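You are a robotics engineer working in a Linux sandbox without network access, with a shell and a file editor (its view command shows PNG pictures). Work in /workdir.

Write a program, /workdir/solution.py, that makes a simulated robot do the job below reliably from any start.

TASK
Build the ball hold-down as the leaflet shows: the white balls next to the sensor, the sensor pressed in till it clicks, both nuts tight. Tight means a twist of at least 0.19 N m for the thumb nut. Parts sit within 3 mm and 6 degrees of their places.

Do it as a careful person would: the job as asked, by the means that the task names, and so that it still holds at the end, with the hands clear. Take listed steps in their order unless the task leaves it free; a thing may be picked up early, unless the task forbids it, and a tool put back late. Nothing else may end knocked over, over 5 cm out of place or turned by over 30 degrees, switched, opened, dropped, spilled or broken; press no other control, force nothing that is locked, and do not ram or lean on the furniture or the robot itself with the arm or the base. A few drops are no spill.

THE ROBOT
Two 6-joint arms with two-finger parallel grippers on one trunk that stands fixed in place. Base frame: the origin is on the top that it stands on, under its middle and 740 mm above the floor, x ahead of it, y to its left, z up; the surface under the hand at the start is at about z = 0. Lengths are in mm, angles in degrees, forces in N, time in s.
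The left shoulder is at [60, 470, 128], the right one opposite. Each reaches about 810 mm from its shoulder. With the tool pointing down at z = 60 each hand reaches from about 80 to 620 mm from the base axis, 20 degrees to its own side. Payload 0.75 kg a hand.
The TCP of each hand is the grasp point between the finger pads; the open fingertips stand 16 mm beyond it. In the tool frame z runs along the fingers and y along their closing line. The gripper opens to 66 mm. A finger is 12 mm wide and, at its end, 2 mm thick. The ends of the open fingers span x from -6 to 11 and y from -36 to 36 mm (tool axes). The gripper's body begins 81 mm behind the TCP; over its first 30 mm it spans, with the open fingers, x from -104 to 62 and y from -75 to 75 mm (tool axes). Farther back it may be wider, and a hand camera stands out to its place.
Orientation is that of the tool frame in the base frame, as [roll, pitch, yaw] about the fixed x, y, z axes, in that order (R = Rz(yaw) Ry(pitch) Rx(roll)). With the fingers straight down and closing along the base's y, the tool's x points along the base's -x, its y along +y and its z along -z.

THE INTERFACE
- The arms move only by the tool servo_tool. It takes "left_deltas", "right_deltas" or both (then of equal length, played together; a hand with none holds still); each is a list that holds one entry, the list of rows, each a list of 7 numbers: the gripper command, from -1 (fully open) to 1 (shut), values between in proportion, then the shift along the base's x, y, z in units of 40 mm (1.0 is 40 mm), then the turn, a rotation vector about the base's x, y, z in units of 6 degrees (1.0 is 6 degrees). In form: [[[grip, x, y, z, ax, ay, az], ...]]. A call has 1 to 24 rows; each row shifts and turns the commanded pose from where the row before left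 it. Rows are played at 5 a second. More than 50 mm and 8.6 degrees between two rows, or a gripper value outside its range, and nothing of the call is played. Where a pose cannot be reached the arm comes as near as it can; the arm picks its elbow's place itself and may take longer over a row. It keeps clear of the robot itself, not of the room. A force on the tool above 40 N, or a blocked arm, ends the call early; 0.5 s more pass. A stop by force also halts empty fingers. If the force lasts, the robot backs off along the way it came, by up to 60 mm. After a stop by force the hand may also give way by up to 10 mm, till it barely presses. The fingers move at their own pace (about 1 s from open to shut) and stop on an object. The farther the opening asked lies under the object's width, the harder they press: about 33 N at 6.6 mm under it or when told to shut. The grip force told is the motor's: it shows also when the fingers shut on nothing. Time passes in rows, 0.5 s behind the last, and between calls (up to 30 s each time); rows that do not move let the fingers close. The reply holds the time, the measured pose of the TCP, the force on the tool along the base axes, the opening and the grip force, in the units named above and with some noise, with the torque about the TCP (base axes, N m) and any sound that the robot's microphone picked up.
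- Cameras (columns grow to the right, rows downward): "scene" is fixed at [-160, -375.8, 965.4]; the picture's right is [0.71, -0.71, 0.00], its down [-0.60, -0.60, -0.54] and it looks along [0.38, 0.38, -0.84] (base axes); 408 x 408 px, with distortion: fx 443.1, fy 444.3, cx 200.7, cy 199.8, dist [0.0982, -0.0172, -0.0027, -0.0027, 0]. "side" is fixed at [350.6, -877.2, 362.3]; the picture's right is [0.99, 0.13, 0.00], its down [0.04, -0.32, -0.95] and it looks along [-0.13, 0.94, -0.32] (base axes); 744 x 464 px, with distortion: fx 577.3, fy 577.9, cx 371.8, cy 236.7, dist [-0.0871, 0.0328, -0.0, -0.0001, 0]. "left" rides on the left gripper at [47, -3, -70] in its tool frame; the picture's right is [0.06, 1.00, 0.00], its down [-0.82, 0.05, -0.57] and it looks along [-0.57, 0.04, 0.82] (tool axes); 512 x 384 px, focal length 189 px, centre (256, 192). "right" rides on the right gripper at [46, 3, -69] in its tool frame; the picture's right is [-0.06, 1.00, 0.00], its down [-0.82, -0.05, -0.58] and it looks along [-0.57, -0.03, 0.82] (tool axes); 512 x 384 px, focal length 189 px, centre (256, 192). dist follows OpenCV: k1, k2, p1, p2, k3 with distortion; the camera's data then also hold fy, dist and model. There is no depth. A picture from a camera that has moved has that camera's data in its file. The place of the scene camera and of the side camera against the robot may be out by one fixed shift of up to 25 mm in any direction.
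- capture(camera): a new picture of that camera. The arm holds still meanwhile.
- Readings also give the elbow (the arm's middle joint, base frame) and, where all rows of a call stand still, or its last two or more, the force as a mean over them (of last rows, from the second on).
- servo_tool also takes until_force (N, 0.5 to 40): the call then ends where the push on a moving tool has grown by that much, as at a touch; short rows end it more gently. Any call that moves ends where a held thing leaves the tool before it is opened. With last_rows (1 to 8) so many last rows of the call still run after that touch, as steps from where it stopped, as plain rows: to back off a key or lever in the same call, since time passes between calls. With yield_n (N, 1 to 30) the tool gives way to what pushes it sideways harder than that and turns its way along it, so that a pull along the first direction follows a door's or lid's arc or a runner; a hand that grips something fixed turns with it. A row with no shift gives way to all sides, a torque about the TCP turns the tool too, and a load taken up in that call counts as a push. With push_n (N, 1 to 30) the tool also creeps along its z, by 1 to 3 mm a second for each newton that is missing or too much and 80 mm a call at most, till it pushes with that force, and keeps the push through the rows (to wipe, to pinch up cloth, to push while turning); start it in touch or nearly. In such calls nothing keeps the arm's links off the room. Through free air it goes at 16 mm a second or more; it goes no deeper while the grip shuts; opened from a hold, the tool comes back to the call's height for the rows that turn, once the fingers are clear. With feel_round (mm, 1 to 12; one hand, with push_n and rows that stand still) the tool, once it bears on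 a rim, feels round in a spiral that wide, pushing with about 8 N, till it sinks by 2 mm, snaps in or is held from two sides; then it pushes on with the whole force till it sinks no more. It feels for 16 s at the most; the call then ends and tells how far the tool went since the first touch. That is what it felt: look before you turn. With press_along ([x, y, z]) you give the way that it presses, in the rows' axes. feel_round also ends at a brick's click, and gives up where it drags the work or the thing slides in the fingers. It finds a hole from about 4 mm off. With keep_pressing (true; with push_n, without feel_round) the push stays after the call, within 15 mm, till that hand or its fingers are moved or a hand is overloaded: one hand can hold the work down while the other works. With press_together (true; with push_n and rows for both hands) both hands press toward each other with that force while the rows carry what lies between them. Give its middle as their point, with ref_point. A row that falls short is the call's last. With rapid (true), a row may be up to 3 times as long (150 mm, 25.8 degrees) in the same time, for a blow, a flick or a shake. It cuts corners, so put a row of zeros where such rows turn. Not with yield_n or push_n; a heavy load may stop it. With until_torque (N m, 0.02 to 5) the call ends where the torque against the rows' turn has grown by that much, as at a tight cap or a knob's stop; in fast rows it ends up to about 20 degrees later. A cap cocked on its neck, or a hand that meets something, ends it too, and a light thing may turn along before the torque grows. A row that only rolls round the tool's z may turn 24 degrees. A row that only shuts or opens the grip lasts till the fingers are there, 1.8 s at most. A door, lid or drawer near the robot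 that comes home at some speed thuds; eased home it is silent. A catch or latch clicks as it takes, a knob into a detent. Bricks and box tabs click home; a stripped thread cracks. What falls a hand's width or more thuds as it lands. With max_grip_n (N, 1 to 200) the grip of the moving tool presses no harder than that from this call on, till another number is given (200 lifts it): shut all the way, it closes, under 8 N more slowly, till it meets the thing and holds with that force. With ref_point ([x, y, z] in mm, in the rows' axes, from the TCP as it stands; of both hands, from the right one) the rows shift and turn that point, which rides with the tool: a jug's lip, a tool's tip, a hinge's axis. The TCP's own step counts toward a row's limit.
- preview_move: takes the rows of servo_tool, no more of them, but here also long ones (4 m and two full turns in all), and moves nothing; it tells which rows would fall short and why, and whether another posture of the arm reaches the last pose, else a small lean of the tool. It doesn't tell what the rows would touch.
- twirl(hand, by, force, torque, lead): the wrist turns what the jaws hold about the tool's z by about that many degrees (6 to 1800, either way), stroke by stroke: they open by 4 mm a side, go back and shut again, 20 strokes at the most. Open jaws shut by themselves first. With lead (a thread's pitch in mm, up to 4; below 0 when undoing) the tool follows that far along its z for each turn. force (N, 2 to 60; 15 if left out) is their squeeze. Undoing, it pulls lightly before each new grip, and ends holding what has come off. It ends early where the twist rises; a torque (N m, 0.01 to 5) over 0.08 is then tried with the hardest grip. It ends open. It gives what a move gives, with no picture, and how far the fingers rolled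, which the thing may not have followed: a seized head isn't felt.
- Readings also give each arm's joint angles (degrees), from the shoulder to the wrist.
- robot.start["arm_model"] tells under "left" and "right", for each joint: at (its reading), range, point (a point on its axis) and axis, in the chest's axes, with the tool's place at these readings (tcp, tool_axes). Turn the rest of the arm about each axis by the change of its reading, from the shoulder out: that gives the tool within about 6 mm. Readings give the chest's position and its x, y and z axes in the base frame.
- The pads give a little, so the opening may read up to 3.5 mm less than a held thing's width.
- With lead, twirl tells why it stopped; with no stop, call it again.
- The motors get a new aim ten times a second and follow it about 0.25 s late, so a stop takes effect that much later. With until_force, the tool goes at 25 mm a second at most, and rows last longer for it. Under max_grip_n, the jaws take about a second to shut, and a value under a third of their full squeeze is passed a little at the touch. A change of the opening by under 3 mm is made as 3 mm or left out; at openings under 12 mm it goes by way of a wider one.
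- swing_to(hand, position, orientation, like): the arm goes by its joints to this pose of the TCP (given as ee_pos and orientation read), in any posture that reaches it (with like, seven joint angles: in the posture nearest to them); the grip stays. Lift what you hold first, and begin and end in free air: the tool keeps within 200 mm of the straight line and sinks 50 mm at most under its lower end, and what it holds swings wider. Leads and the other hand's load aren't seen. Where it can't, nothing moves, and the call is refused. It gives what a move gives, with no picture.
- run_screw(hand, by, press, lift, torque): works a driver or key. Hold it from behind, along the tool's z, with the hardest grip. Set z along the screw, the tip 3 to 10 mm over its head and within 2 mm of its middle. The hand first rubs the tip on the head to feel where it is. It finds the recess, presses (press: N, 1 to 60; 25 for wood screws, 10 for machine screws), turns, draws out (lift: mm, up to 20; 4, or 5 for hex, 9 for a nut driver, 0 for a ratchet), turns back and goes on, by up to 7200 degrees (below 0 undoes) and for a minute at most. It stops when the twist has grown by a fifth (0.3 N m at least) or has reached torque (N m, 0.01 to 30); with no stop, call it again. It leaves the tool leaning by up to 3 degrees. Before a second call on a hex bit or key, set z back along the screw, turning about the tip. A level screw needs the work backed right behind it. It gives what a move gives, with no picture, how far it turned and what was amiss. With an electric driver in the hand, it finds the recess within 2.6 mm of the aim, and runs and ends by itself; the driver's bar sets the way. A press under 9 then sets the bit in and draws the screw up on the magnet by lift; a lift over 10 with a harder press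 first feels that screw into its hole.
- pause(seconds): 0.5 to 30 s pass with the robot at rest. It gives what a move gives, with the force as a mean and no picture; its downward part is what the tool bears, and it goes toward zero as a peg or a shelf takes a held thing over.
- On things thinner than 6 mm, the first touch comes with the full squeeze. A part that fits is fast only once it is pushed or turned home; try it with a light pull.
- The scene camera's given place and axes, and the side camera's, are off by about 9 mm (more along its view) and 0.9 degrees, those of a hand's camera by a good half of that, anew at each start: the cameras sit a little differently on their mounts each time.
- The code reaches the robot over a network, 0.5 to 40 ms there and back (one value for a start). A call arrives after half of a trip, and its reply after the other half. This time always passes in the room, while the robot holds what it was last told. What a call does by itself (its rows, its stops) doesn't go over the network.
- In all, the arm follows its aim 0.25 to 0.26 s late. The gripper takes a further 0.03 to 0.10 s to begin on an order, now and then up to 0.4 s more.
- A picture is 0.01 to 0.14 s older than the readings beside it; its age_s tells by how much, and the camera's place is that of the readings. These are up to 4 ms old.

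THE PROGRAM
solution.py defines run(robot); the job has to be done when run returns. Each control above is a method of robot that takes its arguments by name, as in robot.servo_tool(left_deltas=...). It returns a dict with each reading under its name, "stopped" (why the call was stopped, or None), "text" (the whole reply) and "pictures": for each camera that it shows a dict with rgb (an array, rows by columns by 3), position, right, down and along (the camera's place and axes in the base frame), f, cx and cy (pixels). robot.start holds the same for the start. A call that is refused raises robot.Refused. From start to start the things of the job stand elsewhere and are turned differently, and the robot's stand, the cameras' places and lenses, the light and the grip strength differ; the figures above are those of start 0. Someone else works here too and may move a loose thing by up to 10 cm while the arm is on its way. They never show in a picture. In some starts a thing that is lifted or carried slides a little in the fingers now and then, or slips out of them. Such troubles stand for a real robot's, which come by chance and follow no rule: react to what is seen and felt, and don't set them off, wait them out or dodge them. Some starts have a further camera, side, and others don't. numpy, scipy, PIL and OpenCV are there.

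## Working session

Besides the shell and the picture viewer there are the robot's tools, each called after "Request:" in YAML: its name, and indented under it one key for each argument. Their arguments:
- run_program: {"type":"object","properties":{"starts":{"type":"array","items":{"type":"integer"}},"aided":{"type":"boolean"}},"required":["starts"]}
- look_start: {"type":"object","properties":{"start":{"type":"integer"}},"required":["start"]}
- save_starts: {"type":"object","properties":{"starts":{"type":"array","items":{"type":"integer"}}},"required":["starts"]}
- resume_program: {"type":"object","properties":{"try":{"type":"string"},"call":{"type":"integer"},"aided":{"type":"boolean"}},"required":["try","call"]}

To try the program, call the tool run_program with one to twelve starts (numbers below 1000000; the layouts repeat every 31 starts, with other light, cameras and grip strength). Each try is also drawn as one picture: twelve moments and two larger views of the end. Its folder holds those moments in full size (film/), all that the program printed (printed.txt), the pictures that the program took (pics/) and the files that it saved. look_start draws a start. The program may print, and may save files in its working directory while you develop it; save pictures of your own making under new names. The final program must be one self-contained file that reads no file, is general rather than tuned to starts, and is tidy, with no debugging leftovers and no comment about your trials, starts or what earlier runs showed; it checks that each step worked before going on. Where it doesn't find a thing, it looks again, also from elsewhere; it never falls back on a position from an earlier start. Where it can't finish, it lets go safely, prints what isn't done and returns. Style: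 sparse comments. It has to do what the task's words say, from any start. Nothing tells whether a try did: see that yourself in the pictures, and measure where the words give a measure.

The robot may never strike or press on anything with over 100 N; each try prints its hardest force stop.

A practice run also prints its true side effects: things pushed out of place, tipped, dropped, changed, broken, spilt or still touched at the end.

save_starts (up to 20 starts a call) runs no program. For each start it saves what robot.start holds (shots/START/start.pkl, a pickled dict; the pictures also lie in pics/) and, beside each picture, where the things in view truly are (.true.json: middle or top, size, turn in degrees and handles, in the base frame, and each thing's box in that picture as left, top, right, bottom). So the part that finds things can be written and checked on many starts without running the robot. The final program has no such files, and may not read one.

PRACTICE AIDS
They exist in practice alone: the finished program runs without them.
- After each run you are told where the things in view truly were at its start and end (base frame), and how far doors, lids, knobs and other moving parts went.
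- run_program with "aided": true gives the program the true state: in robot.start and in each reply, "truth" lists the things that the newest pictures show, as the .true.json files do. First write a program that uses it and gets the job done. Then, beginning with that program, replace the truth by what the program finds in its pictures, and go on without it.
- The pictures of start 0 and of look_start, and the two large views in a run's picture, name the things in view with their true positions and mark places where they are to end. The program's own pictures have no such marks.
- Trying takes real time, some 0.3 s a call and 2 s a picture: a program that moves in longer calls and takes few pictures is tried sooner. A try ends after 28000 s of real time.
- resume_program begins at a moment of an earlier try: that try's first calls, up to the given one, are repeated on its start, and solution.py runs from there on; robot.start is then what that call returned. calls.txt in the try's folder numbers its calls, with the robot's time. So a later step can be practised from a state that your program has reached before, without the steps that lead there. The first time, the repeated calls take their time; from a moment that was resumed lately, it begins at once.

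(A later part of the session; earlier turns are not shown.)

```bash
cd /workdir; ls; wc -l src/*.py; cat build.sh
```

```text
__pycache__
build.sh
pics
runs
shots
solution.py
src
start0
tools
v
    3 src/ck.py
   47 src/dev.py
  283 src/m1_arm.py
  304 src/m2_view.py
  260 src/m3_parts.py
  163 src/m4_plan.py
  122 src/m5_setup.py
  245 src/m6_handle.py
  311 src/m7_job.py
    0 src/x0.py
    8 src/x1.py
    8 src/x2.py
   36 src/x3.py
   49 src/x4.py
   34 src/x5.py
 1873 total
#!/bin/bash
# usage: build.sh [tail files]; no args = final program (lines ending in #dev are dropped)
cd /workdir/src
if [ $# = 0 ]; then cat m[0-9]_*.py | grep -v '#dev$' > ../solution.py; else cat m[0-9]_*.py dev.py "$@" > ../solution.py; fi
python -m py_compile ../solution.py && wc -l ../solution.py
```

```bash
cd /workdir; cat src/m0*.py src/m1_arm.py
```

```text
"""Builds the ball hold-down: cups, steel balls, white balls, sensor, cover, nuts.

Lengths are in mm and angles in radians. Both arms are first calibrated on the
carrier; after that, every pose is a true pose in the base frame.
"""
from dataclasses import dataclass, replace
from functools import lru_cache, partial
from itertools import product

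import cv2
import numpy as np
from scipy.ndimage import map_coordinates
from scipy.optimize import least_squares
from scipy.spatial import cKDTree
from scipy.spatial.transform import Rotation

DEG = np.pi / 180
UP = np.array([0., 0., 1.])


class Trouble(Exception):
    """A step did not work out."""


# ---------------------------------------------------------------- geometry

def turn(axis, angle):
    angle = np.asarray(angle, float)
    i, j = (axis + 1) % 3, (axis + 2) % 3
    R = np.zeros(angle.shape + (3, 3))
    R[..., axis, axis] = 1
    R[..., i, i] = R[..., j, j] = np.cos(angle)
    R[..., j, i] = np.sin(angle)
    R[..., i, j] = -R[..., j, i]
    return R


def exp_rot(w):
    return cv2.Rodrigues(np.asarray(w, float))[0]


def log_rot(R):
    return Rotation.from_matrix(R).as_rotvec()


def flip(R):
    return np.swapaxes(R, -1, -2)


def wrap(angle):
    return (angle + np.pi) % (2 * np.pi) - np.pi


def norm(v):
    return np.linalg.norm(v, axis=-1)


def at(xy, z):
    return np.array([xy[0], xy[1], z], float)


def ring(radius, z=0., count=24):
    a = np.arange(count) * 2 * np.pi / count
    return np.c_[radius * np.cos(a), radius * np.sin(a), np.full(count, float(z))]


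def lattice(*axes):
    return np.stack(np.meshgrid(*axes, indexing="ij"), -1).reshape(-1, len(axes)).astype(float)


def attitude(yaw, tilt=0., side=0.):
    """Fingers down, the camera looking along yaw; tilt swings the fingers that way."""
    return turn(2, yaw) @ turn(0, side) @ turn(1, -np.asarray(tilt)) @ np.diag([-1., 1., -1.])


# ---------------------------------------------------------------- arms

FINGERTIP = 16.
OPEN = 66.
FRICTION = np.array([[.27, .19, .52, .13, .1, .33], [0, .48, 0, 0, 0, 0]]) * DEG
SAG = np.array([[0, .2, .7, 0, -.35, 0], [0, .9, 0, 0, 0, 0]]) * DEG
TOOL_IN_WRIST = np.array([[0., 0., 1.], [0., 1., 0.], [-1., 0., 0.]])


class Arm:
    """One arm. q holds the true joint angles (readings plus offsets), command those that the motors
    were given, and meant those that the command stands for, once sag and slack are taken off."""
    lost = clicked = False

    def __init__(self, robot, name):
        self.robot, self.name = robot, name
        model = robot.start["arm_model"][name]
        points = np.array(model["point"], float)
        self.side = np.sign(points[1, 1])
        self.shoulder = points[1] + robot.start["chest position"]
        self.upper = norm(points[3] - points[1])
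        self.fore = norm(points[5] - points[3])
        self.hand = norm(np.array(model["tcp"]) - points[5])
        self.crank = np.arccos((points[3, 2] - points[1, 2]) / self.upper) - model["at"][1] * DEG
        self.limits = np.delete(model["range"], 2, 0) * DEG + [4 * DEG, -4 * DEG]
        self.limits[2] = self.crank + 13 * DEG, 150 * DEG
        self.offset = np.zeros(6)
        self.slack = np.zeros(6)
        self.opening = OPEN
        self.note(robot.start)
        self.meant = self.q
        square = Rotation.from_euler("xyz", np.round(robot.start[name + "_orientation"], -1), degrees=True)
        self.command = self.ik(self.fk(self.q - self.by_load(SAG, self.q))[0], square.as_matrix())

        picture = robot.start["pictures"][name]
        p, R = self.pose()
        self.drawn_mount = np.array([47.3, -2.83 * self.side, -70.]), R.T @ camera_axes(picture)
        self.camera_bias = picture["position"] - p - R @ self.drawn_mount[0]
        self.mount = self.drawn_mount

    def fk(self, q):
        q = np.moveaxis(np.asarray(q, float), -1, 0)
        waist = turn(2, q[0])
        upper = waist @ turn(1, q[1] + self.crank)
        fore = waist @ turn(1, q[1] + q[2] - np.pi / 2)
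        hand = fore @ turn(0, q[3]) @ turn(1, q[4]) @ turn(0, q[5])
        p = self.shoulder + self.upper * upper[..., 2] + self.fore * fore[..., 0] + self.hand * hand[..., 0]
        return p, hand @ TOOL_IN_WRIST

    def ik(self, p, R):
        w = p - self.hand * R[..., 2] - self.shoulder
        waist = np.arctan2(w[..., 1], w[..., 0])
        cosine = (norm(w) ** 2 - self.upper ** 2 - self.fore ** 2) / (2 * self.upper * self.fore)
        bend = np.arccos(np.clip(cosine, -1, 1))
        lean = np.arctan2(norm(w[..., :2]), w[..., 2]) - np.arctan2(
            self.fore * np.sin(bend), self.upper + self.fore * np.cos(bend))
        M = flip(turn(2, waist) @ turn(1, lean + bend - np.pi / 2)) @ R @ TOOL_IN_WRIST.T
        return np.stack([waist, lean - self.crank, bend + self.crank, np.arctan2(M[..., 1, 0], -M[..., 2, 0]),
                         np.arccos(np.clip(M[..., 0, 0], -1, 1)), np.arctan2(M[..., 0, 1], M[..., 0, 2])], -1)

    def allowed(self, q):
        reading = q - self.offset
        inside = ((reading > self.limits[:, 0]) & (reading < self.limits[:, 1])).all(-1)
        return inside & (q[..., 2] > self.crank + 8 * DEG) & (abs(q[..., 3]) < 80 * DEG) & (q[..., 4] > 15 * DEG)

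    def pose(self):
        return self.fk(self.q)

    def bearing(self, p):
        return np.arctan2(p[1] - self.shoulder[1], p[0] - self.shoulder[0])

    def note(self, reply):
        self.reply = reply
        R = Rotation.from_euler("xyz", reply[self.name + "_orientation"], degrees=True).as_matrix()
        self.q = self.ik(np.array(reply[self.name + "_ee_pos"], float), R) + self.offset
        self.width = reply[self.name + "_gripper_width"]
        self.force = np.array(reply[self.name + "_wrist_force"], float)  #dev
        self.clicked |= any(word in str(reply.get("heard")) for word in ("snap", "click"))
        self.twist = -np.array(reply[self.name + "_ft_torque"], float) @ R[:, 2]

    def recalibrate(self, x):
        self.q, self.meant = self.q - self.offset + x[:6], self.meant - self.offset + x[:6]
        self.offset = x[:6].copy()
        self.mount = self.drawn_mount[0] + x[6:9], self.drawn_mount[1] @ exp_rot(x[9:12])

    def by_load(self, table, q):
        load = np.sin(q[..., 1] + self.crank) + .6 * np.sin(q[..., 1] + q[..., 2])
        return table[0] + table[1] * load[..., None]

    def send(self, aims, **options):
        """Plays the steps between the given commanded joint angles. Tells whether they all ran."""
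        aims = np.array(aims) - self.by_load(SAG, np.array(aims))
        aims += self.command - aims[0]
        p, R = self.fk(aims)
        steps = np.c_[np.diff(p, axis=0) / 40, log_rot(R[1:] @ flip(R[:-1])) / (6 * DEG)]
        rows = np.c_[np.full(len(steps), 1 - 2 * self.opening / OPEN), steps].tolist()
        for i in range(0, len(rows), 24):
            self.note(self.robot.servo_tool(**{self.name + "_deltas": [rows[i:i + 24]]}, **options))
            if self.reply["stopped"] or "out of reach" in self.reply["text"]:
                self.rebase()
                return False
        self.command = aims[-1]
        return True

    def rebase(self):
        """After a stop the motors hold the pose that they have; the next free move tells their command."""
        self.meant, self.slack, self.lost = self.q, np.zeros(6), True
        self.command = self.q - self.offset - self.by_load(SAG, self.q)

    def follow(self, path, touching=False, **options):
        """Runs through joint angles, leading each joint by the play that its friction gives it.

        In free air, the next move makes up for most of what this one falls short by.
        """
        resting = (abs(np.array(path) - self.meant) <= .03 * DEG).all(0)
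        aims, last, slack = [self.meant + self.slack], self.meant, np.where(resting, 0, self.slack)
        for q, band in zip(path, self.by_load(FRICTION, np.array(path))):
            moving = abs(q - last) > .03 * DEG
            slack = np.where(moving, np.sign(q - last) * band, slack)
            last = np.where(moving, q, last)
            aims.append(last + slack)
        if not self.send(aims + aims[-1:], **options):
            return False
        self.slack = slack
        self.meant = last if touching else self.q - np.clip(.4 * (self.q - last), -.3 * DEG, .3 * DEG)
        if self.lost and not touching and len(path) > 5:
            self.command, self.lost = self.q - self.offset - self.by_load(SAG, self.q) + slack, False
        return True

    def paced(self, path, pace=36.):
        """Spaces a dense path into rows that start and end gently."""
        p, R = self.fk(path)
        cost = np.maximum(norm(np.diff(p, axis=0)) / pace, norm(log_rot(R[1:] @ flip(R[:-1]))) / (min(6.5, pace / 2) * DEG))
        length = np.r_[0, np.cumsum(cost + 1e-9)]
        count = int(np.ceil(length[-1] + (1 if length[-1] > .5 else 0)))
        speed = np.minimum(1, np.minimum(np.arange(count) + 1, count - np.arange(count)) / 2)
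        marks = np.cumsum(speed) / speed.sum() * length[-1]
        return np.array([np.interp(marks, length, path[:, j]) for j in range(6)]).T

    def straight(self, start, p, R=None):
        p0, R0 = self.fk(start)
        w = np.zeros(3) if R is None else log_rot(R @ R0.T)
        t = np.linspace(0, 1, 16)[:, None]
        path = self.ik(p0 + t * (p - p0), Rotation.from_rotvec(t * w).as_matrix() @ R0)
        path[:, 5] = np.unwrap(path[:, 5])
        return path

    def line(self, p, R=None, pace=25., **options):
        return self.follow(self.paced(self.straight(self.meant, p, R), pace), **options)

    def point(self, local):
        p, R = self.pose()
        return p + R @ local

    def reach(self, p, R, tolerance=2., pace=25.):
        """Goes straight to a pose and corrects what the joints fall short by. Tells whether it got near."""
        free = self.line(p, R, pace)
        for _ in range(3):
            if not free or norm(self.pose()[0] - p) < tolerance:
                break
            free = self.follow([self.ik(p, R)])
        return free and norm(self.pose()[0] - p) < tolerance + 3

    def swung(self, q, local, target):
        """The joint angles with which the wrist alone brings a point of the tool over the target."""
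        p, R = self.fk(q + np.vstack([np.zeros(6), np.eye(6)[3:5] * 1e-3]))
        spots = (p + R @ local)[:, :2]
        return q + np.r_[0, 0, 0, np.linalg.solve((spots[1:] - spots[0]).T * 1e3, target[:2] - spots[0]), 0]

    def aim(self, local, target, tolerance=.7):
        for _ in range(5):
            if norm((self.point(local) - target)[:2]) < tolerance:
                break
            self.follow([np.r_[self.meant[:3], self.swung(self.q, local, target)[3:5], self.meant[5]]])

    def grip(self, opening, **options):
        self.opening = opening
        self.send([self.q] * 2, **options)

    def holds(self, kind):
        return abs(self.width - WIDTH[kind] + 1.5) < 4

    def roll(self, angle, pace=22., holding=False, **options):
        """Turns the last joint alone. Tells whether it got there."""
        count = int(np.ceil(abs(angle - self.meant[5]) / (pace * DEG) + 1e-6))
        aims = [np.r_[self.meant[:5], roll] for roll in np.linspace(self.meant[5], angle, count + 1)]
        if not self.send([self.meant + self.slack] + aims, **options):
            return False
        self.meant, self.slack = aims[-1] if holding else np.r_[self.q[:5], angle], np.zeros(6)
        return True

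    def press(self, push):
        still = [[1 - 2 * self.opening / OPEN] + [0.] * 6] * 6
        self.note(self.robot.servo_tool(**{self.name + "_deltas": [still]}, push_n=push, press_along=[0, 0, -1]))
        self.rebase()

    def view_of(self, picture):
        R = camera_axes(picture) @ self.drawn_mount[1].T
        reading = self.ik(picture["position"] - self.camera_bias - R @ self.drawn_mount[0], R)
        return View(picture, self, reading)

    def capture(self):
        return self.view_of(self.robot.capture(camera=self.name)["pictures"][self.name])


def camera_axes(picture):
    return Rotation.from_matrix(np.array([picture["right"], picture["down"], picture["along"]]).T).as_matrix()
cat: 'src/m0*.py': No such file or directory
```

```bash
cd /workdir; cat src/m2_view.py src/m3_parts.py
```

```text
# ---------------------------------------------------------------- pictures

FINGER_SHAPE = np.array([[-3, -.5, 17], [10, -.5, 17], [-3, 3.5, 17], [10, 3.5, 17],
                         [-18, 1, -66], [20, 1, -52], [-18, 56, -66], [20, 46, -52]], float)
PIXELS = lattice(np.arange(4, 512, 6), np.arange(4, 384, 6))


@dataclass
class Frame:
    """A place and a yaw on the table."""
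    origin: np.ndarray
    yaw: float = 0.

    def world(self, local):
        return self.origin + np.asarray(local, float) @ turn(2, self.yaw).T

    def local(self, world):
        return (world - self.origin) @ turn(2, self.yaw)

    def moved(self, x):
        return Frame(self.origin + [x[0], x[1], 0], self.yaw + x[2])

    def facing(self, yaw):
        return Frame(self.origin, yaw + wrap(2 * (self.yaw - yaw)) / 2)


class View:
    """A picture from a hand's camera, placed by its arm's calibration.

    Against the table's grey, light is the brightness, red the excess of red over blue, warm that as a share.
    """

    def __init__(self, picture, arm, reading):
        self.rgb = np.ascontiguousarray(picture["rgb"])
        self.f = picture["f"]
        self.centre = np.array([picture["cx"], picture["cy"]]) - .5
        self.arm, self.reading, self.width = arm, reading, arm.width
        self.place()
        spots = PIXELS[self.open_at(PIXELS) & (self.ray(PIXELS)[:, 2] < -.6)].astype(int)
        colours = self.rgb[spots[:, 1], spots[:, 0]] + 1.
        tint = np.log(colours[:, 0] / colours[:, 2])
        greys = colours[abs(tint - np.median(tint)) < .2]
        red, green, blue = cv2.split((self.rgb / np.percentile(greys, 45, axis=0)).astype(np.float32))
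        self.light = .3 * red + .59 * green + .11 * blue
        self.red = red - blue
        self.warm = self.red / (red + blue + .15)

    def place(self):
        self.tool = p, R = self.arm.fk(self.reading + self.arm.offset)
        self.C, self.R = p + R @ self.arm.mount[0], R @ self.arm.mount[1]
        hidden = np.zeros(self.rgb.shape[:2], np.uint8)
        for side in (-1, 1):
            finger = (FINGER_SHAPE + [0, self.width / 2, 0]) * [1, side, 1]
            outline = self.project(p + finger @ R.T)
            cv2.fillConvexPoly(hidden, cv2.convexHull(outline[np.isfinite(outline[:, 0])].astype(np.int32)), 1)
            u = int(np.clip(outline[0, 0] + 110 * side, 0, hidden.shape[1]))
            hidden[195:, slice(0, u) if side < 0 else slice(u, None)] = 1
        self.free = cv2.dilate(hidden, np.ones((7, 7), np.uint8)) == 0

    def project(self, X, camera=None):
        C, R = camera or (self.C, self.R)
        q = (X - C) @ R
        return np.where(q[..., 2:] > 10, self.centre + self.f * q[..., :2] / np.maximum(q[..., 2:], 10), np.nan)

    def ray(self, uv):
        uv = np.asarray(uv, float)
        d = np.concatenate([(uv - self.centre) / self.f, np.ones(uv.shape[:-1] + (1,))], -1) @ self.R.T
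        return d / norm(d)[..., None]

    def ground(self, uv, z):
        d = self.ray(uv)
        return self.C + d * (z - self.C[2]) / np.minimum(d[..., 2:], -1e-3)

    def open_at(self, uv):
        u, v = np.moveaxis(np.rint(np.nan_to_num(uv, nan=-1).clip(-1, 9999)).astype(int), -1, 0)
        rows, columns = self.free.shape
        inside = (u > 1) & (v > 1) & (u < columns - 2) & (v < rows - 2)
        return inside & self.free[np.clip(v, 0, rows - 1), np.clip(u, 0, columns - 1)]

    def sees(self, X):
        return self.open_at(self.project(X))

    def slant(self, X):
        return norm(X[..., :2] - self.C[:2]) / (self.C[2] - X[..., 2])

    def read(self, image, X):
        return sample(image, np.nan_to_num(self.project(X)))

    def chart(self, image, X):
        """The picture laid on a grid of points, and which of these are in sight."""
        uv = np.nan_to_num(self.project(X), nan=-9).clip(-9, 9999).astype(np.float32)
        return cv2.remap(image, uv[..., 0], uv[..., 1], cv2.INTER_LINEAR), self.open_at(uv)


def grid(x, y, z, step):
    xs, ys = np.arange(*x, step), np.arange(*y, step)
    return lattice(xs, ys, [z]).reshape(len(xs), len(ys), 3)


def sample(image, uv, order=1):
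    return map_coordinates(image, [uv[..., 1], uv[..., 0]], order=order, mode="nearest", prefilter=False)


def blur(image, sigma):
    return cv2.GaussianBlur(image, (0, 0), sigma)


def find_edges(image, uv, normals, span):
    """How far along each normal the image falls most steeply, and by how much."""
    s = np.arange(-span - 1, span + 1.01, .25)
    values = sample(image, uv[:, None] + s[:, None] * normals[:, None], 3)
    fall = values[:, :-4] - values[:, 4:]
    rows, best = np.arange(len(uv)), fall.argmax(1)
    k = np.clip(best, 1, fall.shape[1] - 2)
    a, b, c = fall[rows, k - 1], fall[rows, k], fall[rows, k + 1]
    return s[k + 2] + .25 * np.clip(.5 * (a - c) / (a - 2 * b + c - 1e-9), -1, 1), np.where(best == k, b, 0)


def hull_walk(uv):
    """Evenly spaced places round the hull of some points: two corners, the share of each, the normal."""
    valid = np.flatnonzero(np.isfinite(uv[:, 0]))
    if len(valid) < 3:
        return np.zeros(0, int), np.zeros(0, int), np.zeros((0, 1)), np.zeros((0, 2))
    first = valid[cv2.convexHull(uv[valid].astype(np.float32), returnPoints=False)[:, 0]]
    second = np.roll(first, -1)
    sides = uv[second] - uv[first]
    lengths = norm(sides) + 1e-9
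    ends = np.cumsum(lengths)
    marks = np.arange(.5, ends[-1], min(2.5, ends[-1] / 24 + 1e-3))
    k = np.searchsorted(ends, marks)
    normals = sides[k, ::-1] * [1, -1] / lengths[k, None]
    return first[k], second[k], 1 - ((ends[k] - marks) / lengths[k])[:, None], normals


@dataclass
class Fit:
    x: np.ndarray
    spread: np.ndarray
    matched: np.ndarray
    seen: np.ndarray
    total: np.ndarray

    @property
    def support(self):
        return self.matched.sum() / max(self.seen.sum(), 1)

    @property
    def exposure(self):
        return self.seen.sum() / max(self.total.sum(), 1)


def fit_outlines(view, shape, features, prior, spans, usable=None):
    """Fits convex outlines to edges. shape(x) gives each outline's points in the picture, and
    features for each an image that is higher inside it and the least fall that counts as an edge."""
    prior = np.array(prior, float)
    x = np.zeros(len(prior))
    for span in spans:
        outlines = shape(x)
        nudged = [shape(x + 1e-3 * step) for step in np.diag(prior)]
        gaps, slopes, strong, owner, total = [], [], [], [], []
        for i, (corners, (image, least)) in enumerate(zip(outlines, features)):
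            a, b, t, n = hull_walk(corners)
            uv = corners[a] * (1 - t) + corners[b] * t
            keep = view.open_at(uv) & (True if usable is None else usable(uv))
            total.append(len(uv))
            a, b, t, n, uv = a[keep], b[keep], t[keep], n[keep], uv[keep]
            gap, fall = find_edges(image, uv, n, span)
            gaps.append(gap)
            strong.append(fall > least)
            owner.append(np.full(len(uv), i))
            slopes.append(np.array([((o[i][a] * (1 - t) + o[i][b] * t - uv) * n).sum(1) for o in nudged]).T * 1e3)
        gaps, strong, owner = np.concatenate(gaps), np.concatenate(strong), np.concatenate(owner)
        J, step = np.nan_to_num(np.vstack(slopes)), np.zeros(len(x))
        for scale in np.geomspace(span, max(.3, span / 6), 6):
            w = strong / (1 + ((gaps - J @ step) / scale) ** 2) / max(.3, span / 6) ** 2
            information = J.T * w @ J + np.eye(len(x))
            step = np.linalg.solve(information, J.T @ (w * gaps) - x / prior)
        x = x + step * prior
    matched = strong & (abs(gaps - J @ step) < .8)
    return Fit(x, np.linalg.inv(information) * np.outer(prior, prior), np.bincount(owner, matched, len(total)),
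               np.bincount(owner, minlength=len(total)), np.array(total))


def best_match(chart, X, pattern, yaws):
    """The score and frame with which a pattern of weights lies best on a chart."""
    best = 0., None
    for yaw in yaws:
        score = cv2.filter2D(chart, -1, pattern(yaw), borderType=cv2.BORDER_CONSTANT)
        cell = np.unravel_index(score.argmax(), score.shape)
        if score[cell] > best[0]:
            best = score[cell], Frame(X[cell].copy(), yaw)
    return best


def weights(parts):
    size = int(round(np.sqrt(len(parts[0][0]))))
    return sum(mask * weight / mask.sum() for mask, weight in parts).reshape(size, size).astype(np.float32)


def rectangle(half_length, half_width, z=0.):
    t = np.linspace(-1, 1, 9)
    return np.vstack([lattice(t * half_length, [-half_width, half_width], [z]),
                      lattice([-half_length, half_length], t[1:-1] * half_width, [z])])


# ---------------------------------------------------------------- the carrier and the leaflet

PLATE_TOP, STUD_TOP = 26., 61.
HOLES = lattice([-54, 0, 54], [-27, 27], [0])
STUDS = lattice([-94, 94], [0], [0])
SOCKET = np.array([128., 0., 0.])
PLATE = [rectangle(106, 53)] + [hole + ring(16.1, 0, 48) for hole in HOLES]
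CHART_STEP = 4


@lru_cache(maxsize=None)
def plate_pattern(yaw):
    reach = np.arange(-132, 133, CHART_STEP)
    X = lattice(reach, reach, [0]) @ turn(2, yaw)
    beyond = np.maximum(abs(X[:, 0]) - 106, abs(X[:, 1]) - 53)
    hole = norm(X[:, None] - HOLES).min(1)
    return weights([((beyond < -2) & (hole > 21), 1.), ((hole < 16) & (hole > 11), -.4),
                    ((beyond > 2) & (beyond < 12), -.6)])


def spot_plate(view):
    """Searches a picture for the carrier. Gives a score and a rough frame, either way round."""
    X = grid((-20, 600), (-420, 420), PLATE_TOP, CHART_STEP)
    light, seen = view.chart(blur(view.light, 1), X)
    seen &= view.slant(X) < 1.6
    return best_match(np.clip(np.log(light + .05), -.1, .35) * seen, X, plate_pattern, np.arange(0, 180, 4) * DEG)


def plate_sighting(view, carrier):
    """The camera's pose against the empty carrier, with the weight that it deserves."""
    C, R = carrier.local(view.C), turn(2, -carrier.yaw) @ view.R

    def camera(x):
        axes = R @ exp_rot(x[3:])
        return axes @ R.T @ C + x[:3], axes

    fit = fit_outlines(view, lambda x: [view.project(part, camera(x)) for part in PLATE],
                       [(view.light, .06)] + [(-view.light, .06)] * 6, [20] * 3 + [.1] * 3, (7, 4, 2.5, 1.5))
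    if fit.support < .7 or fit.exposure < .35 or fit.matched[1:].sum() < 60:
        return None
    spread = fit.spread + np.diag([.35] * 3 + [.002] * 3) ** 2
    return view, *camera(fit.x), np.linalg.cholesky(np.linalg.inv(spread))


def toward_bracket(carrier, views):
    """The carrier's frame, turned so that its x points to the black bracket."""
    patch = lattice([114, 120, 136, 142], [-13, 13], [0])
    shades = []
    for frame in (carrier, carrier.moved([0, 0, np.pi])):
        seen = [np.median(v.read(v.light, frame.world(patch))) for v in views if v.sees(frame.world(patch)).all()]
        shades.append(np.median(seen) if seen else .65)
    return carrier.moved([0, 0, np.pi * (shades[1] < shades[0])])


def calibrate(arms, sightings, carrier):
    """Fits the joints' offsets, the cameras' mounts and the carrier's place. Also gives each sighting's misfit."""
    prior = np.r_[np.tile([1.2 * DEG] + [.6 * DEG] * 2 + [2 * DEG] * 3 + [5] * 3 + [.4 * DEG] * 3, len(arms)), 50, 50, .2]
    C, R, weight = (np.array([s[i] for s in sightings]) for i in (1, 2, 3))
    readings = np.array([s[0].reading for s in sightings])

    def misfit(x):
        x = x * prior
        frame, error = carrier.moved(x[-3:]), np.zeros((len(sightings), 6))
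        for arm, y in zip(arms, x[:-3].reshape(-1, 12)):
            own = np.array([s[0].arm is arm for s in sightings])
            if own.any():
                p, T = arm.fk(readings[own] + y[:6])
                axes = turn(2, -frame.yaw) @ T @ arm.drawn_mount[1] @ exp_rot(y[9:])
                place = frame.local(p + T @ (arm.drawn_mount[0] + y[6:9]))
                error[own] = np.c_[place - np.einsum("nij,nj->ni", axes @ flip(R[own]), C[own]),
                                   log_rot(flip(R[own]) @ axes)]
        return np.einsum("nij,ni->nj", weight, error)

    x = least_squares(lambda x: np.r_[misfit(x).ravel(), x], np.zeros(len(prior))).x
    x = least_squares(lambda x: np.r_[misfit(x).ravel(), x], x, loss="soft_l1", f_scale=1.5, max_nfev=15).x
    return (x * prior)[:-3].reshape(-1, 12), carrier.moved((x * prior)[-3:]), np.sqrt((misfit(x) ** 2).mean(1))


def leaflet_pattern(yaw):
    reach = np.arange(-264, 265, CHART_STEP)
    x, y, _ = (lattice(reach, reach, [0]) @ turn(2, yaw)).T
    y = abs(y)
    return weights([((x > 0) & (x < 24) & (y < 210), 1.), ((x < 0) & (x > -24) & (y < 210), -.85),
                    ((x > 0) & (x < 24) & (y > 215) & (y < 260), -.15)])


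def spot_leaflet(views, carrier):
    """The middle and yaw of the leaflet's foot."""
    X = grid((330, 720), (-440, 440), 0, CHART_STEP)
    white, count = np.zeros(X.shape[:2], np.float32), np.zeros(X.shape[:2], np.float32)
    aside = (abs(carrier.local(X)[..., :2]) > [125, 72]).any(-1)
    for view in views:
        light, seen = view.chart(view.light, X)
        seen &= aside & (view.slant(X) < 2.2)
        white += seen * np.clip((light - 1.25) / .2, -1, 1)
        count += seen
    return best_match(white / np.maximum(count, 1), X, leaflet_pattern, np.arange(-24, 25, 2) * DEG)[1]


# ---------------------------------------------------------------- the parts

BALL_RADIUS, TRAY_TOP, ON_TRAY = 12.5, 12., 23.
BALLS = ("steel", "white")
NAMES = {"cup": "cup", "steel": "steel ball", "white": "white ball", "sensor": "sensor", "cover": "cover", "nut": "nut"}
WIDTH = {"cup": 39.7, "steel": 25., "white": 25., "nut": 25.7, "sensor": 25.8, "cover": 14.}


def drum(radius, bottom, top):
    return np.vstack([ring(radius, bottom, 48), ring(radius, top, 48)])


# Outlines in each part's own frame: z up as it is built in, the origin where it is gripped.
OUTLINES = {"cup": [drum(19.85, -5, 5), ring(12.9, 5, 48)],
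            "nut": [drum(12.45, -2.6, 6.6), ring(3.3, 6.6, 24)],
            "sensor": [drum(12.9, -9.8, 9.8)],
            "cover": [np.vstack([lattice([-29.5, 29.5], [-4.6, 4.6], [-12, 8.5]), lattice([-27.3, 27.3], [-4.6, 4.6], [10.7]),
                                 lattice([-27.3, 27.3], [-6.8, 6.8], [-12, 8.5])]),
                      np.vstack([rectangle(106, 42, -15), rectangle(106, 42, -12)])]}
NOSE = drum(9.5, -28, -10)
HEIGHT = {"cup": 17., "nut": 7., "sensor": 28., "cover": 15., "steel": BALL_RADIUS, "white": BALL_RADIUS}
BULK = {"cup": np.vstack([ring(20, 5, 12), ring(20, -5, 12), ring(15.5, -17, 12)]),
        "nut": np.vstack([ring(13, 7, 8), ring(13, -3, 8), ring(8, -7, 8)]),
        "sensor": np.vstack([ring(13, 10, 8), ring(13, -10, 8), ring(9, -28, 6)]),
        "cover": np.vstack([rectangle(106, 42, -15), rectangle(80, 20, -15), rectangle(50, 1, -15)]),
        **dict.fromkeys(BALLS, lattice(*[[-9, 9]] * 3))}
LYING = turn(1, -np.pi / 2)


@dataclass(eq=False)
class Thing:
    """A part with its pose. A sensor that lies has its nose along its yaw."""
    kind: str
    p: np.ndarray
    R: np.ndarray
    score: float = 0.
    trust: int = 1
    seen_from: float = np.inf

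    @property
    def upright(self):
        return self.R[2, 2] > .9

    @property
    def yaw(self):
        axis = self.R[:, 0] if self.upright else -self.R[:, 2]
        return np.arctan2(axis[1], axis[0])

    def world(self, local):
        return self.p + np.asarray(local, float) @ self.R.T

    def placed(self, frame):
        return Thing(self.kind, frame.world(self.p), turn(2, frame.yaw) @ self.R)

    def posts(self):
        if self.kind == "cover":
            return ([(p, 9, p[2] + 12) for p in self.world(lattice([-24, -12, 0, 12, 24], [0], [0]))] +
                    [(p, 23, p[2]) for p in self.world(lattice(np.linspace(-85, 85, 6), [-21, 21], [-11]))])
        if self.kind == "sensor" and not self.upright:
            return [(self.p, 16, 26), (self.world([0, 0, -19]), 12, 22)]
        radius, above = {"cup": (20, 5), "nut": (13, 7), "sensor": (13, 10)}.get(self.kind, (12.5, 12.5))
        return [(self.p, radius, self.p[2] + above)]


def outline_of(view, kind, p, R):
    if kind in BALLS:
        d = p - view.C
        shrink = BALL_RADIUS ** 2 / (d @ d)
        across = np.linalg.svd(d[None])[2][[1, 2, 0]]
        return [view.project(p - shrink * d + ring(BALL_RADIUS * np.sqrt(1 - shrink), 0, 48) @ across)]
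    return [view.project(p + outline @ R.T) for outline in OUTLINES[kind]]


def features_of(view, kind):
    """For each of a part's outlines, an image that is higher inside it and the least fall at its edge."""
    if kind == "cup":
        return [(-view.red, .05), (view.red, .05)]
    if kind == "nut":
        return [(np.minimum(view.warm, .3), .04), (-view.light, .04)]
    if kind == "sensor":
        return [(view.red, .1)]
    if kind == "white":
        return [(view.light, .1)]
    if kind == "steel":
        return [(-np.minimum(view.light, 1.1) - view.warm, .04)]
    return [(-np.maximum(view.light, .6), .06), (view.light, .03)]


def outside_of(corners, margin=1.5):
    """A test for the pixels that lie clear of the hull of these ones."""
    hull = cv2.convexHull(np.nan_to_num(corners).astype(np.float32))
    return lambda uv: np.array([cv2.pointPolygonTest(hull, tuple(p), True) < -margin for p in uv.tolist()], bool)


def fit_thing(view, thing, posed, prior, spans):
    """The thing as posed(x) fits it to the picture, and that fit."""
    nose_first = thing.kind == "sensor" and (view.C - thing.p) @ thing.R[:, 2] < 0
    fit = fit_outlines(view, lambda x: outline_of(view, thing.kind, *posed(x)), features_of(view, thing.kind),
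                       prior, spans, outside_of(view.project(thing.world(NOSE))) if nose_first else None)
    p, R = posed(fit.x)
    return Thing(thing.kind, p, R, fit.support, seen_from=norm(p - view.C)), fit


def fit_standing(view, thing, spans=(6, 4, 2.5, 1.5), height=.01):
    return fit_thing(view, thing, lambda x: (thing.p + x[:3], turn(2, x[3]) @ thing.R), [6, 6, height, .3], spans)


def peaks(chart, X, least, apart):
    top = (chart > least) & (chart == cv2.dilate(chart, np.ones((apart, apart), np.uint8)))
    return X[top][np.argsort(-chart[top])]


def disc(radius, step):
    r = np.arange(-int(radius / step), int(radius / step) + 1) * step
    return (np.hypot(r[:, None], r) <= radius).astype(np.uint8)


def facing_ring(view, p, radius):
    across = np.linalg.svd((p - view.C)[None])[2][[1, 2, 0]]
    return p + ring(radius, 0, 24) @ across


def looks_like(view, thing):
    """Checks the colours inside a fitted outline."""
    def round_it(image, *radii):
        return np.concatenate([view.read(image, facing_ring(view, thing.p, r)) for r in radii])

    light, warm = round_it(view.light, 4, 7, 9), round_it(view.warm, 4, 7, 9)
    if thing.kind == "cup":
        return np.percentile(view.read(view.warm, thing.world(ring(16.5, 5))), 75) < -.2
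    if thing.kind == "white":
        outside = np.median(round_it(view.light, 16))
        return np.percentile(light, 15) > 1.25 * outside and abs(np.median(warm)) < .13
    if thing.kind == "steel":
        rim, outside = np.percentile(round_it(view.light, 9.5, 10.5), 35), np.median(round_it(view.light, 17))
        gleam = round_it(view.light, 0, 1.5, 3, 4.5, 6).max()
        return .2 < rim < .85 * outside and gleam > 1.5 * rim and abs(np.median(warm)) < .13 and light.mean() < 1.3 and outside > .6
    if thing.kind == "nut":
        face, hole = thing.world(ring(8, 7)), view.read(view.light, thing.world(ring(1, 7))).min()
        return np.percentile(view.read(view.warm, face), 25) > .2 and hole < .9 * np.median(view.read(view.light, face))
    if thing.kind == "sensor":
        yellow = (warm > .45) & (light > 1.05)
        return yellow.mean() > .45 and np.median(light[yellow]) > 1.15
    pane = thing.world(rectangle(60, 34, -12))
    pane = view.read(view.light, pane[view.sees(pane)])
    bar = view.read(view.light, thing.world(lattice([-20, -10, 0, 10, 20], [-4, 0, 4], [-6, 0, 6])))
    return np.percentile(bar, 60) < .6 and len(pane) > 8 and np.percentile(pane, 30) > .7


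def sensor_guesses(view, p):
    """A yellow body at p: standing, or lying with the nose where the picture is not bare table."""
    rough = blur(abs(view.light - cv2.medianBlur(np.clip(view.light * 90, 0, 255).astype(np.uint8), 31) / np.float32(90)), 1)
    rough *= view.warm < .25
    nose = lattice([-5, 0, 5], [-6, -3, 0, 3, 6], [-24, -21, -18, -15])
    lying = [Thing("sensor", p, turn(2, yaw) @ LYING) for yaw in np.arange(0, 360, 10) * DEG]
    best = max(lying, key=lambda thing: view.read(rough, thing.world(nose)).mean())
    return [best, Thing("sensor", view.ground(view.project(p), HEIGHT["sensor"]), np.eye(3))]


def guesses(view, usable):
    """Rough poses of what might be parts, and points on the tray."""
    step, reach = 2., min(1.25 * view.C[2], 420)
    X = grid(view.C[0] + [-reach, reach] * np.ones(2), view.C[1] + [-reach, reach] * np.ones(2), 13, step)
    (light, seen), (warm, _) = view.chart(view.light, X), view.chart(view.warm, X)
    seen &= (view.slant(X) < 1.25) & usable(X)

    def spread(chart, size):
        return blur((chart * seen).astype(np.float32), size / step) / (blur(seen.astype(np.float32), size / step) + .02)

    def at_height(p, z):
        return view.ground(view.project(p), z)

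    r = norm(lattice(*[np.arange(-28, 29, step)] * 2))
    rim = weights([((r > 14) & (r < 20), 1.), (r < 11, -.6), ((r > 22) & (r < 28), -.4)])
    blue = cv2.filter2D(np.clip(-view.chart(view.red, X)[0], 0, .8) * seen, -1, rim) * (spread(warm, 10) < -.15)
    found = [Thing("cup", at_height(p, 22) - 5 * UP, np.eye(3)) for p in peaks(blue, X, .1, 11)]
    found += [Thing("white", p, np.eye(3)) for p in
              peaks((spread(light * (abs(warm) < .15), 6) - spread(light, 20)) * seen, X, .2, 9)]
    gleam = (spread(light, 1.5) - spread(light, 6)) * (spread(np.minimum(light, 1), 7) < .95 * spread(np.minimum(light, 1.2), 25))
    found += [Thing("steel", p, np.eye(3)) for p in peaks(gleam * seen * (abs(spread(warm, 3)) < .15), X, .05, 5)]

    brown = cv2.morphologyEx(((warm > .2) & seen).astype(np.uint8), cv2.MORPH_OPEN, disc(3, step))
    tray = cv2.morphologyEx(cv2.morphologyEx(brown, cv2.MORPH_CLOSE, disc(16, step)), cv2.MORPH_OPEN, disc(27, step))
    tray |= brown & cv2.dilate(tray, disc(11, step))
    for p in peaks((spread(warm, 7) - .7 * spread(warm, 22)) * seen, X, .12, 7):
        found += [Thing("nut", at_height(p, 12) - 5 * UP, np.eye(3))]
        if view.read(view.warm, facing_ring(view, p, 5)).mean() > .45:
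            found += sensor_guesses(view, p)

    dark = cv2.morphologyEx(((light < .55) & (abs(warm) < .2) & seen).astype(np.uint8), cv2.MORPH_CLOSE, disc(4, step))
    dark = cv2.morphologyEx(dark, cv2.MORPH_OPEN, disc(3, step))
    count, labels = cv2.connectedComponents(dark)
    for points in (X[labels == i][:, :2] for i in range(1, count)):
        if 450 < len(points) * step ** 2 < 3200:
            middle, sides, angle = cv2.minAreaRect(points.astype(np.float32))
            if 50 < max(sides) < 100:
                found.append(Thing("cover", at_height(at(middle, 13), 15), turn(2, (angle + 90 * (sides[1] > sides[0])) * DEG)))
    return found, X[::3, ::3][tray[::3, ::3] > 0]


def on_tray(view, ball, tray):
    p = view.ground(view.project(ball.p), ON_TRAY)
    brown = view.read(view.warm, at(p, TRAY_TOP) + ring(19)) > .2
    return (norm((tray - p)[:, :2]) < 40).any() and brown.mean() > .4


def detect(view, usable):
    """The loose parts in a picture, and points on the tray."""
    rough, tray = guesses(view, usable)
    things = []
    for guess in rough:
        thing, fit = fit_standing(view, guess, height=2.5 if guess.kind == "cover" else .01)
        if thing.kind in BALLS and on_tray(view, thing, tray):
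            thing, fit = fit_standing(view, Thing(thing.kind, view.ground(view.project(thing.p), ON_TRAY), thing.R))
        if fit.seen[0] > .55 * fit.total[0] and fit.support > .6 and looks_like(view, thing):
            things.append(thing)
    kept = []
    for thing in sorted(things, key=lambda t: t.score + (t.kind == "sensor"), reverse=True):
        apart = [norm(view.ground(view.project(X), thing.p[2]) - thing.p) for k in kept
                 for X in ([k.p, k.world([0, 0, -19])] if k.kind == "sensor" else [k.p])]
        if min(apart, default=99) > 16:
            kept.append(thing)
    return kept, tray


def locate_carrier(view, carrier, fitted, held):
    """The carrier as this picture shows it, as a Thing, or None if it is not near the given frame."""
    cups = [thing for thing in fitted if thing.kind == "cup"]
    empty = [i for i, hole in enumerate(HOLES) if all(norm((cup.p - hole)[:2]) > 5 for cup in cups)]
    marks = [] if any(thing.kind == "cover" for thing in fitted) else cups
    marks = marks + [thing for thing in fitted if thing.kind == "sensor"]
    parts = [PLATE[0]] + [PLATE[1 + i] for i in empty] + [thing.world(OUTLINES[thing.kind][0]) for thing in marks]
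    features = [(view.light, .06)] + [(-view.light, .06)] * len(empty) + [features_of(view, t.kind)[0] for t in marks]
    usable = None
    if held:
        p, R = view.tool
        solid = OUTLINES["cover"][0] if held.kind == "cover" else BULK[held.kind]
        usable = outside_of(view.project(p + held.world(solid) @ R.T), 5)

    def placed(x):
        return Thing("carrier", carrier.origin + x[:3], turn(2, carrier.yaw) @ exp_rot(x[3:]))

    fit = fit_outlines(view, lambda x: [view.project(placed(x).world(part)) for part in parts], features,
                       [4, 4, 1.5, .006, .006, .03], (10, 6, 3, 2, 1.5), usable)
    mark("plate", x=fit.x, support=fit.support, matched=fit.matched, seen=fit.seen)  #dev
    return placed(fit.x) if fit.support > .5 and fit.matched.sum() > 60 else None


def sits_there(view, part):
    """Whether the picture shows a built-in part at this pose."""
    if part.kind in BALLS:
        inside = np.vstack([facing_ring(view, part.p + 4 * UP, radius) for radius in (1, 2.5, 4, 5.5)])
        middle, bright = np.percentile(view.read(view.light + .7 * view.red, inside), [50, 75])
        mark("sits", kind=part.kind, middle=middle, bright=bright)  #dev
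        return view.sees(inside).all() and bright > .42 and (middle > 1.3) == (part.kind == "white")
    found, fit = fit_standing(view, part, (8, 5, 3, 2, 1.5), 2.5)
    off = found.p - part.p
    mark("sits", kind=part.kind, off=off, support=fit.support, exposure=fit.exposure)  #dev
    return fit.support > .5 and fit.exposure > .3 and norm(off[:2]) < 3.5 and -5 < off[2] < (6 if part.kind == "nut" else 3)
```

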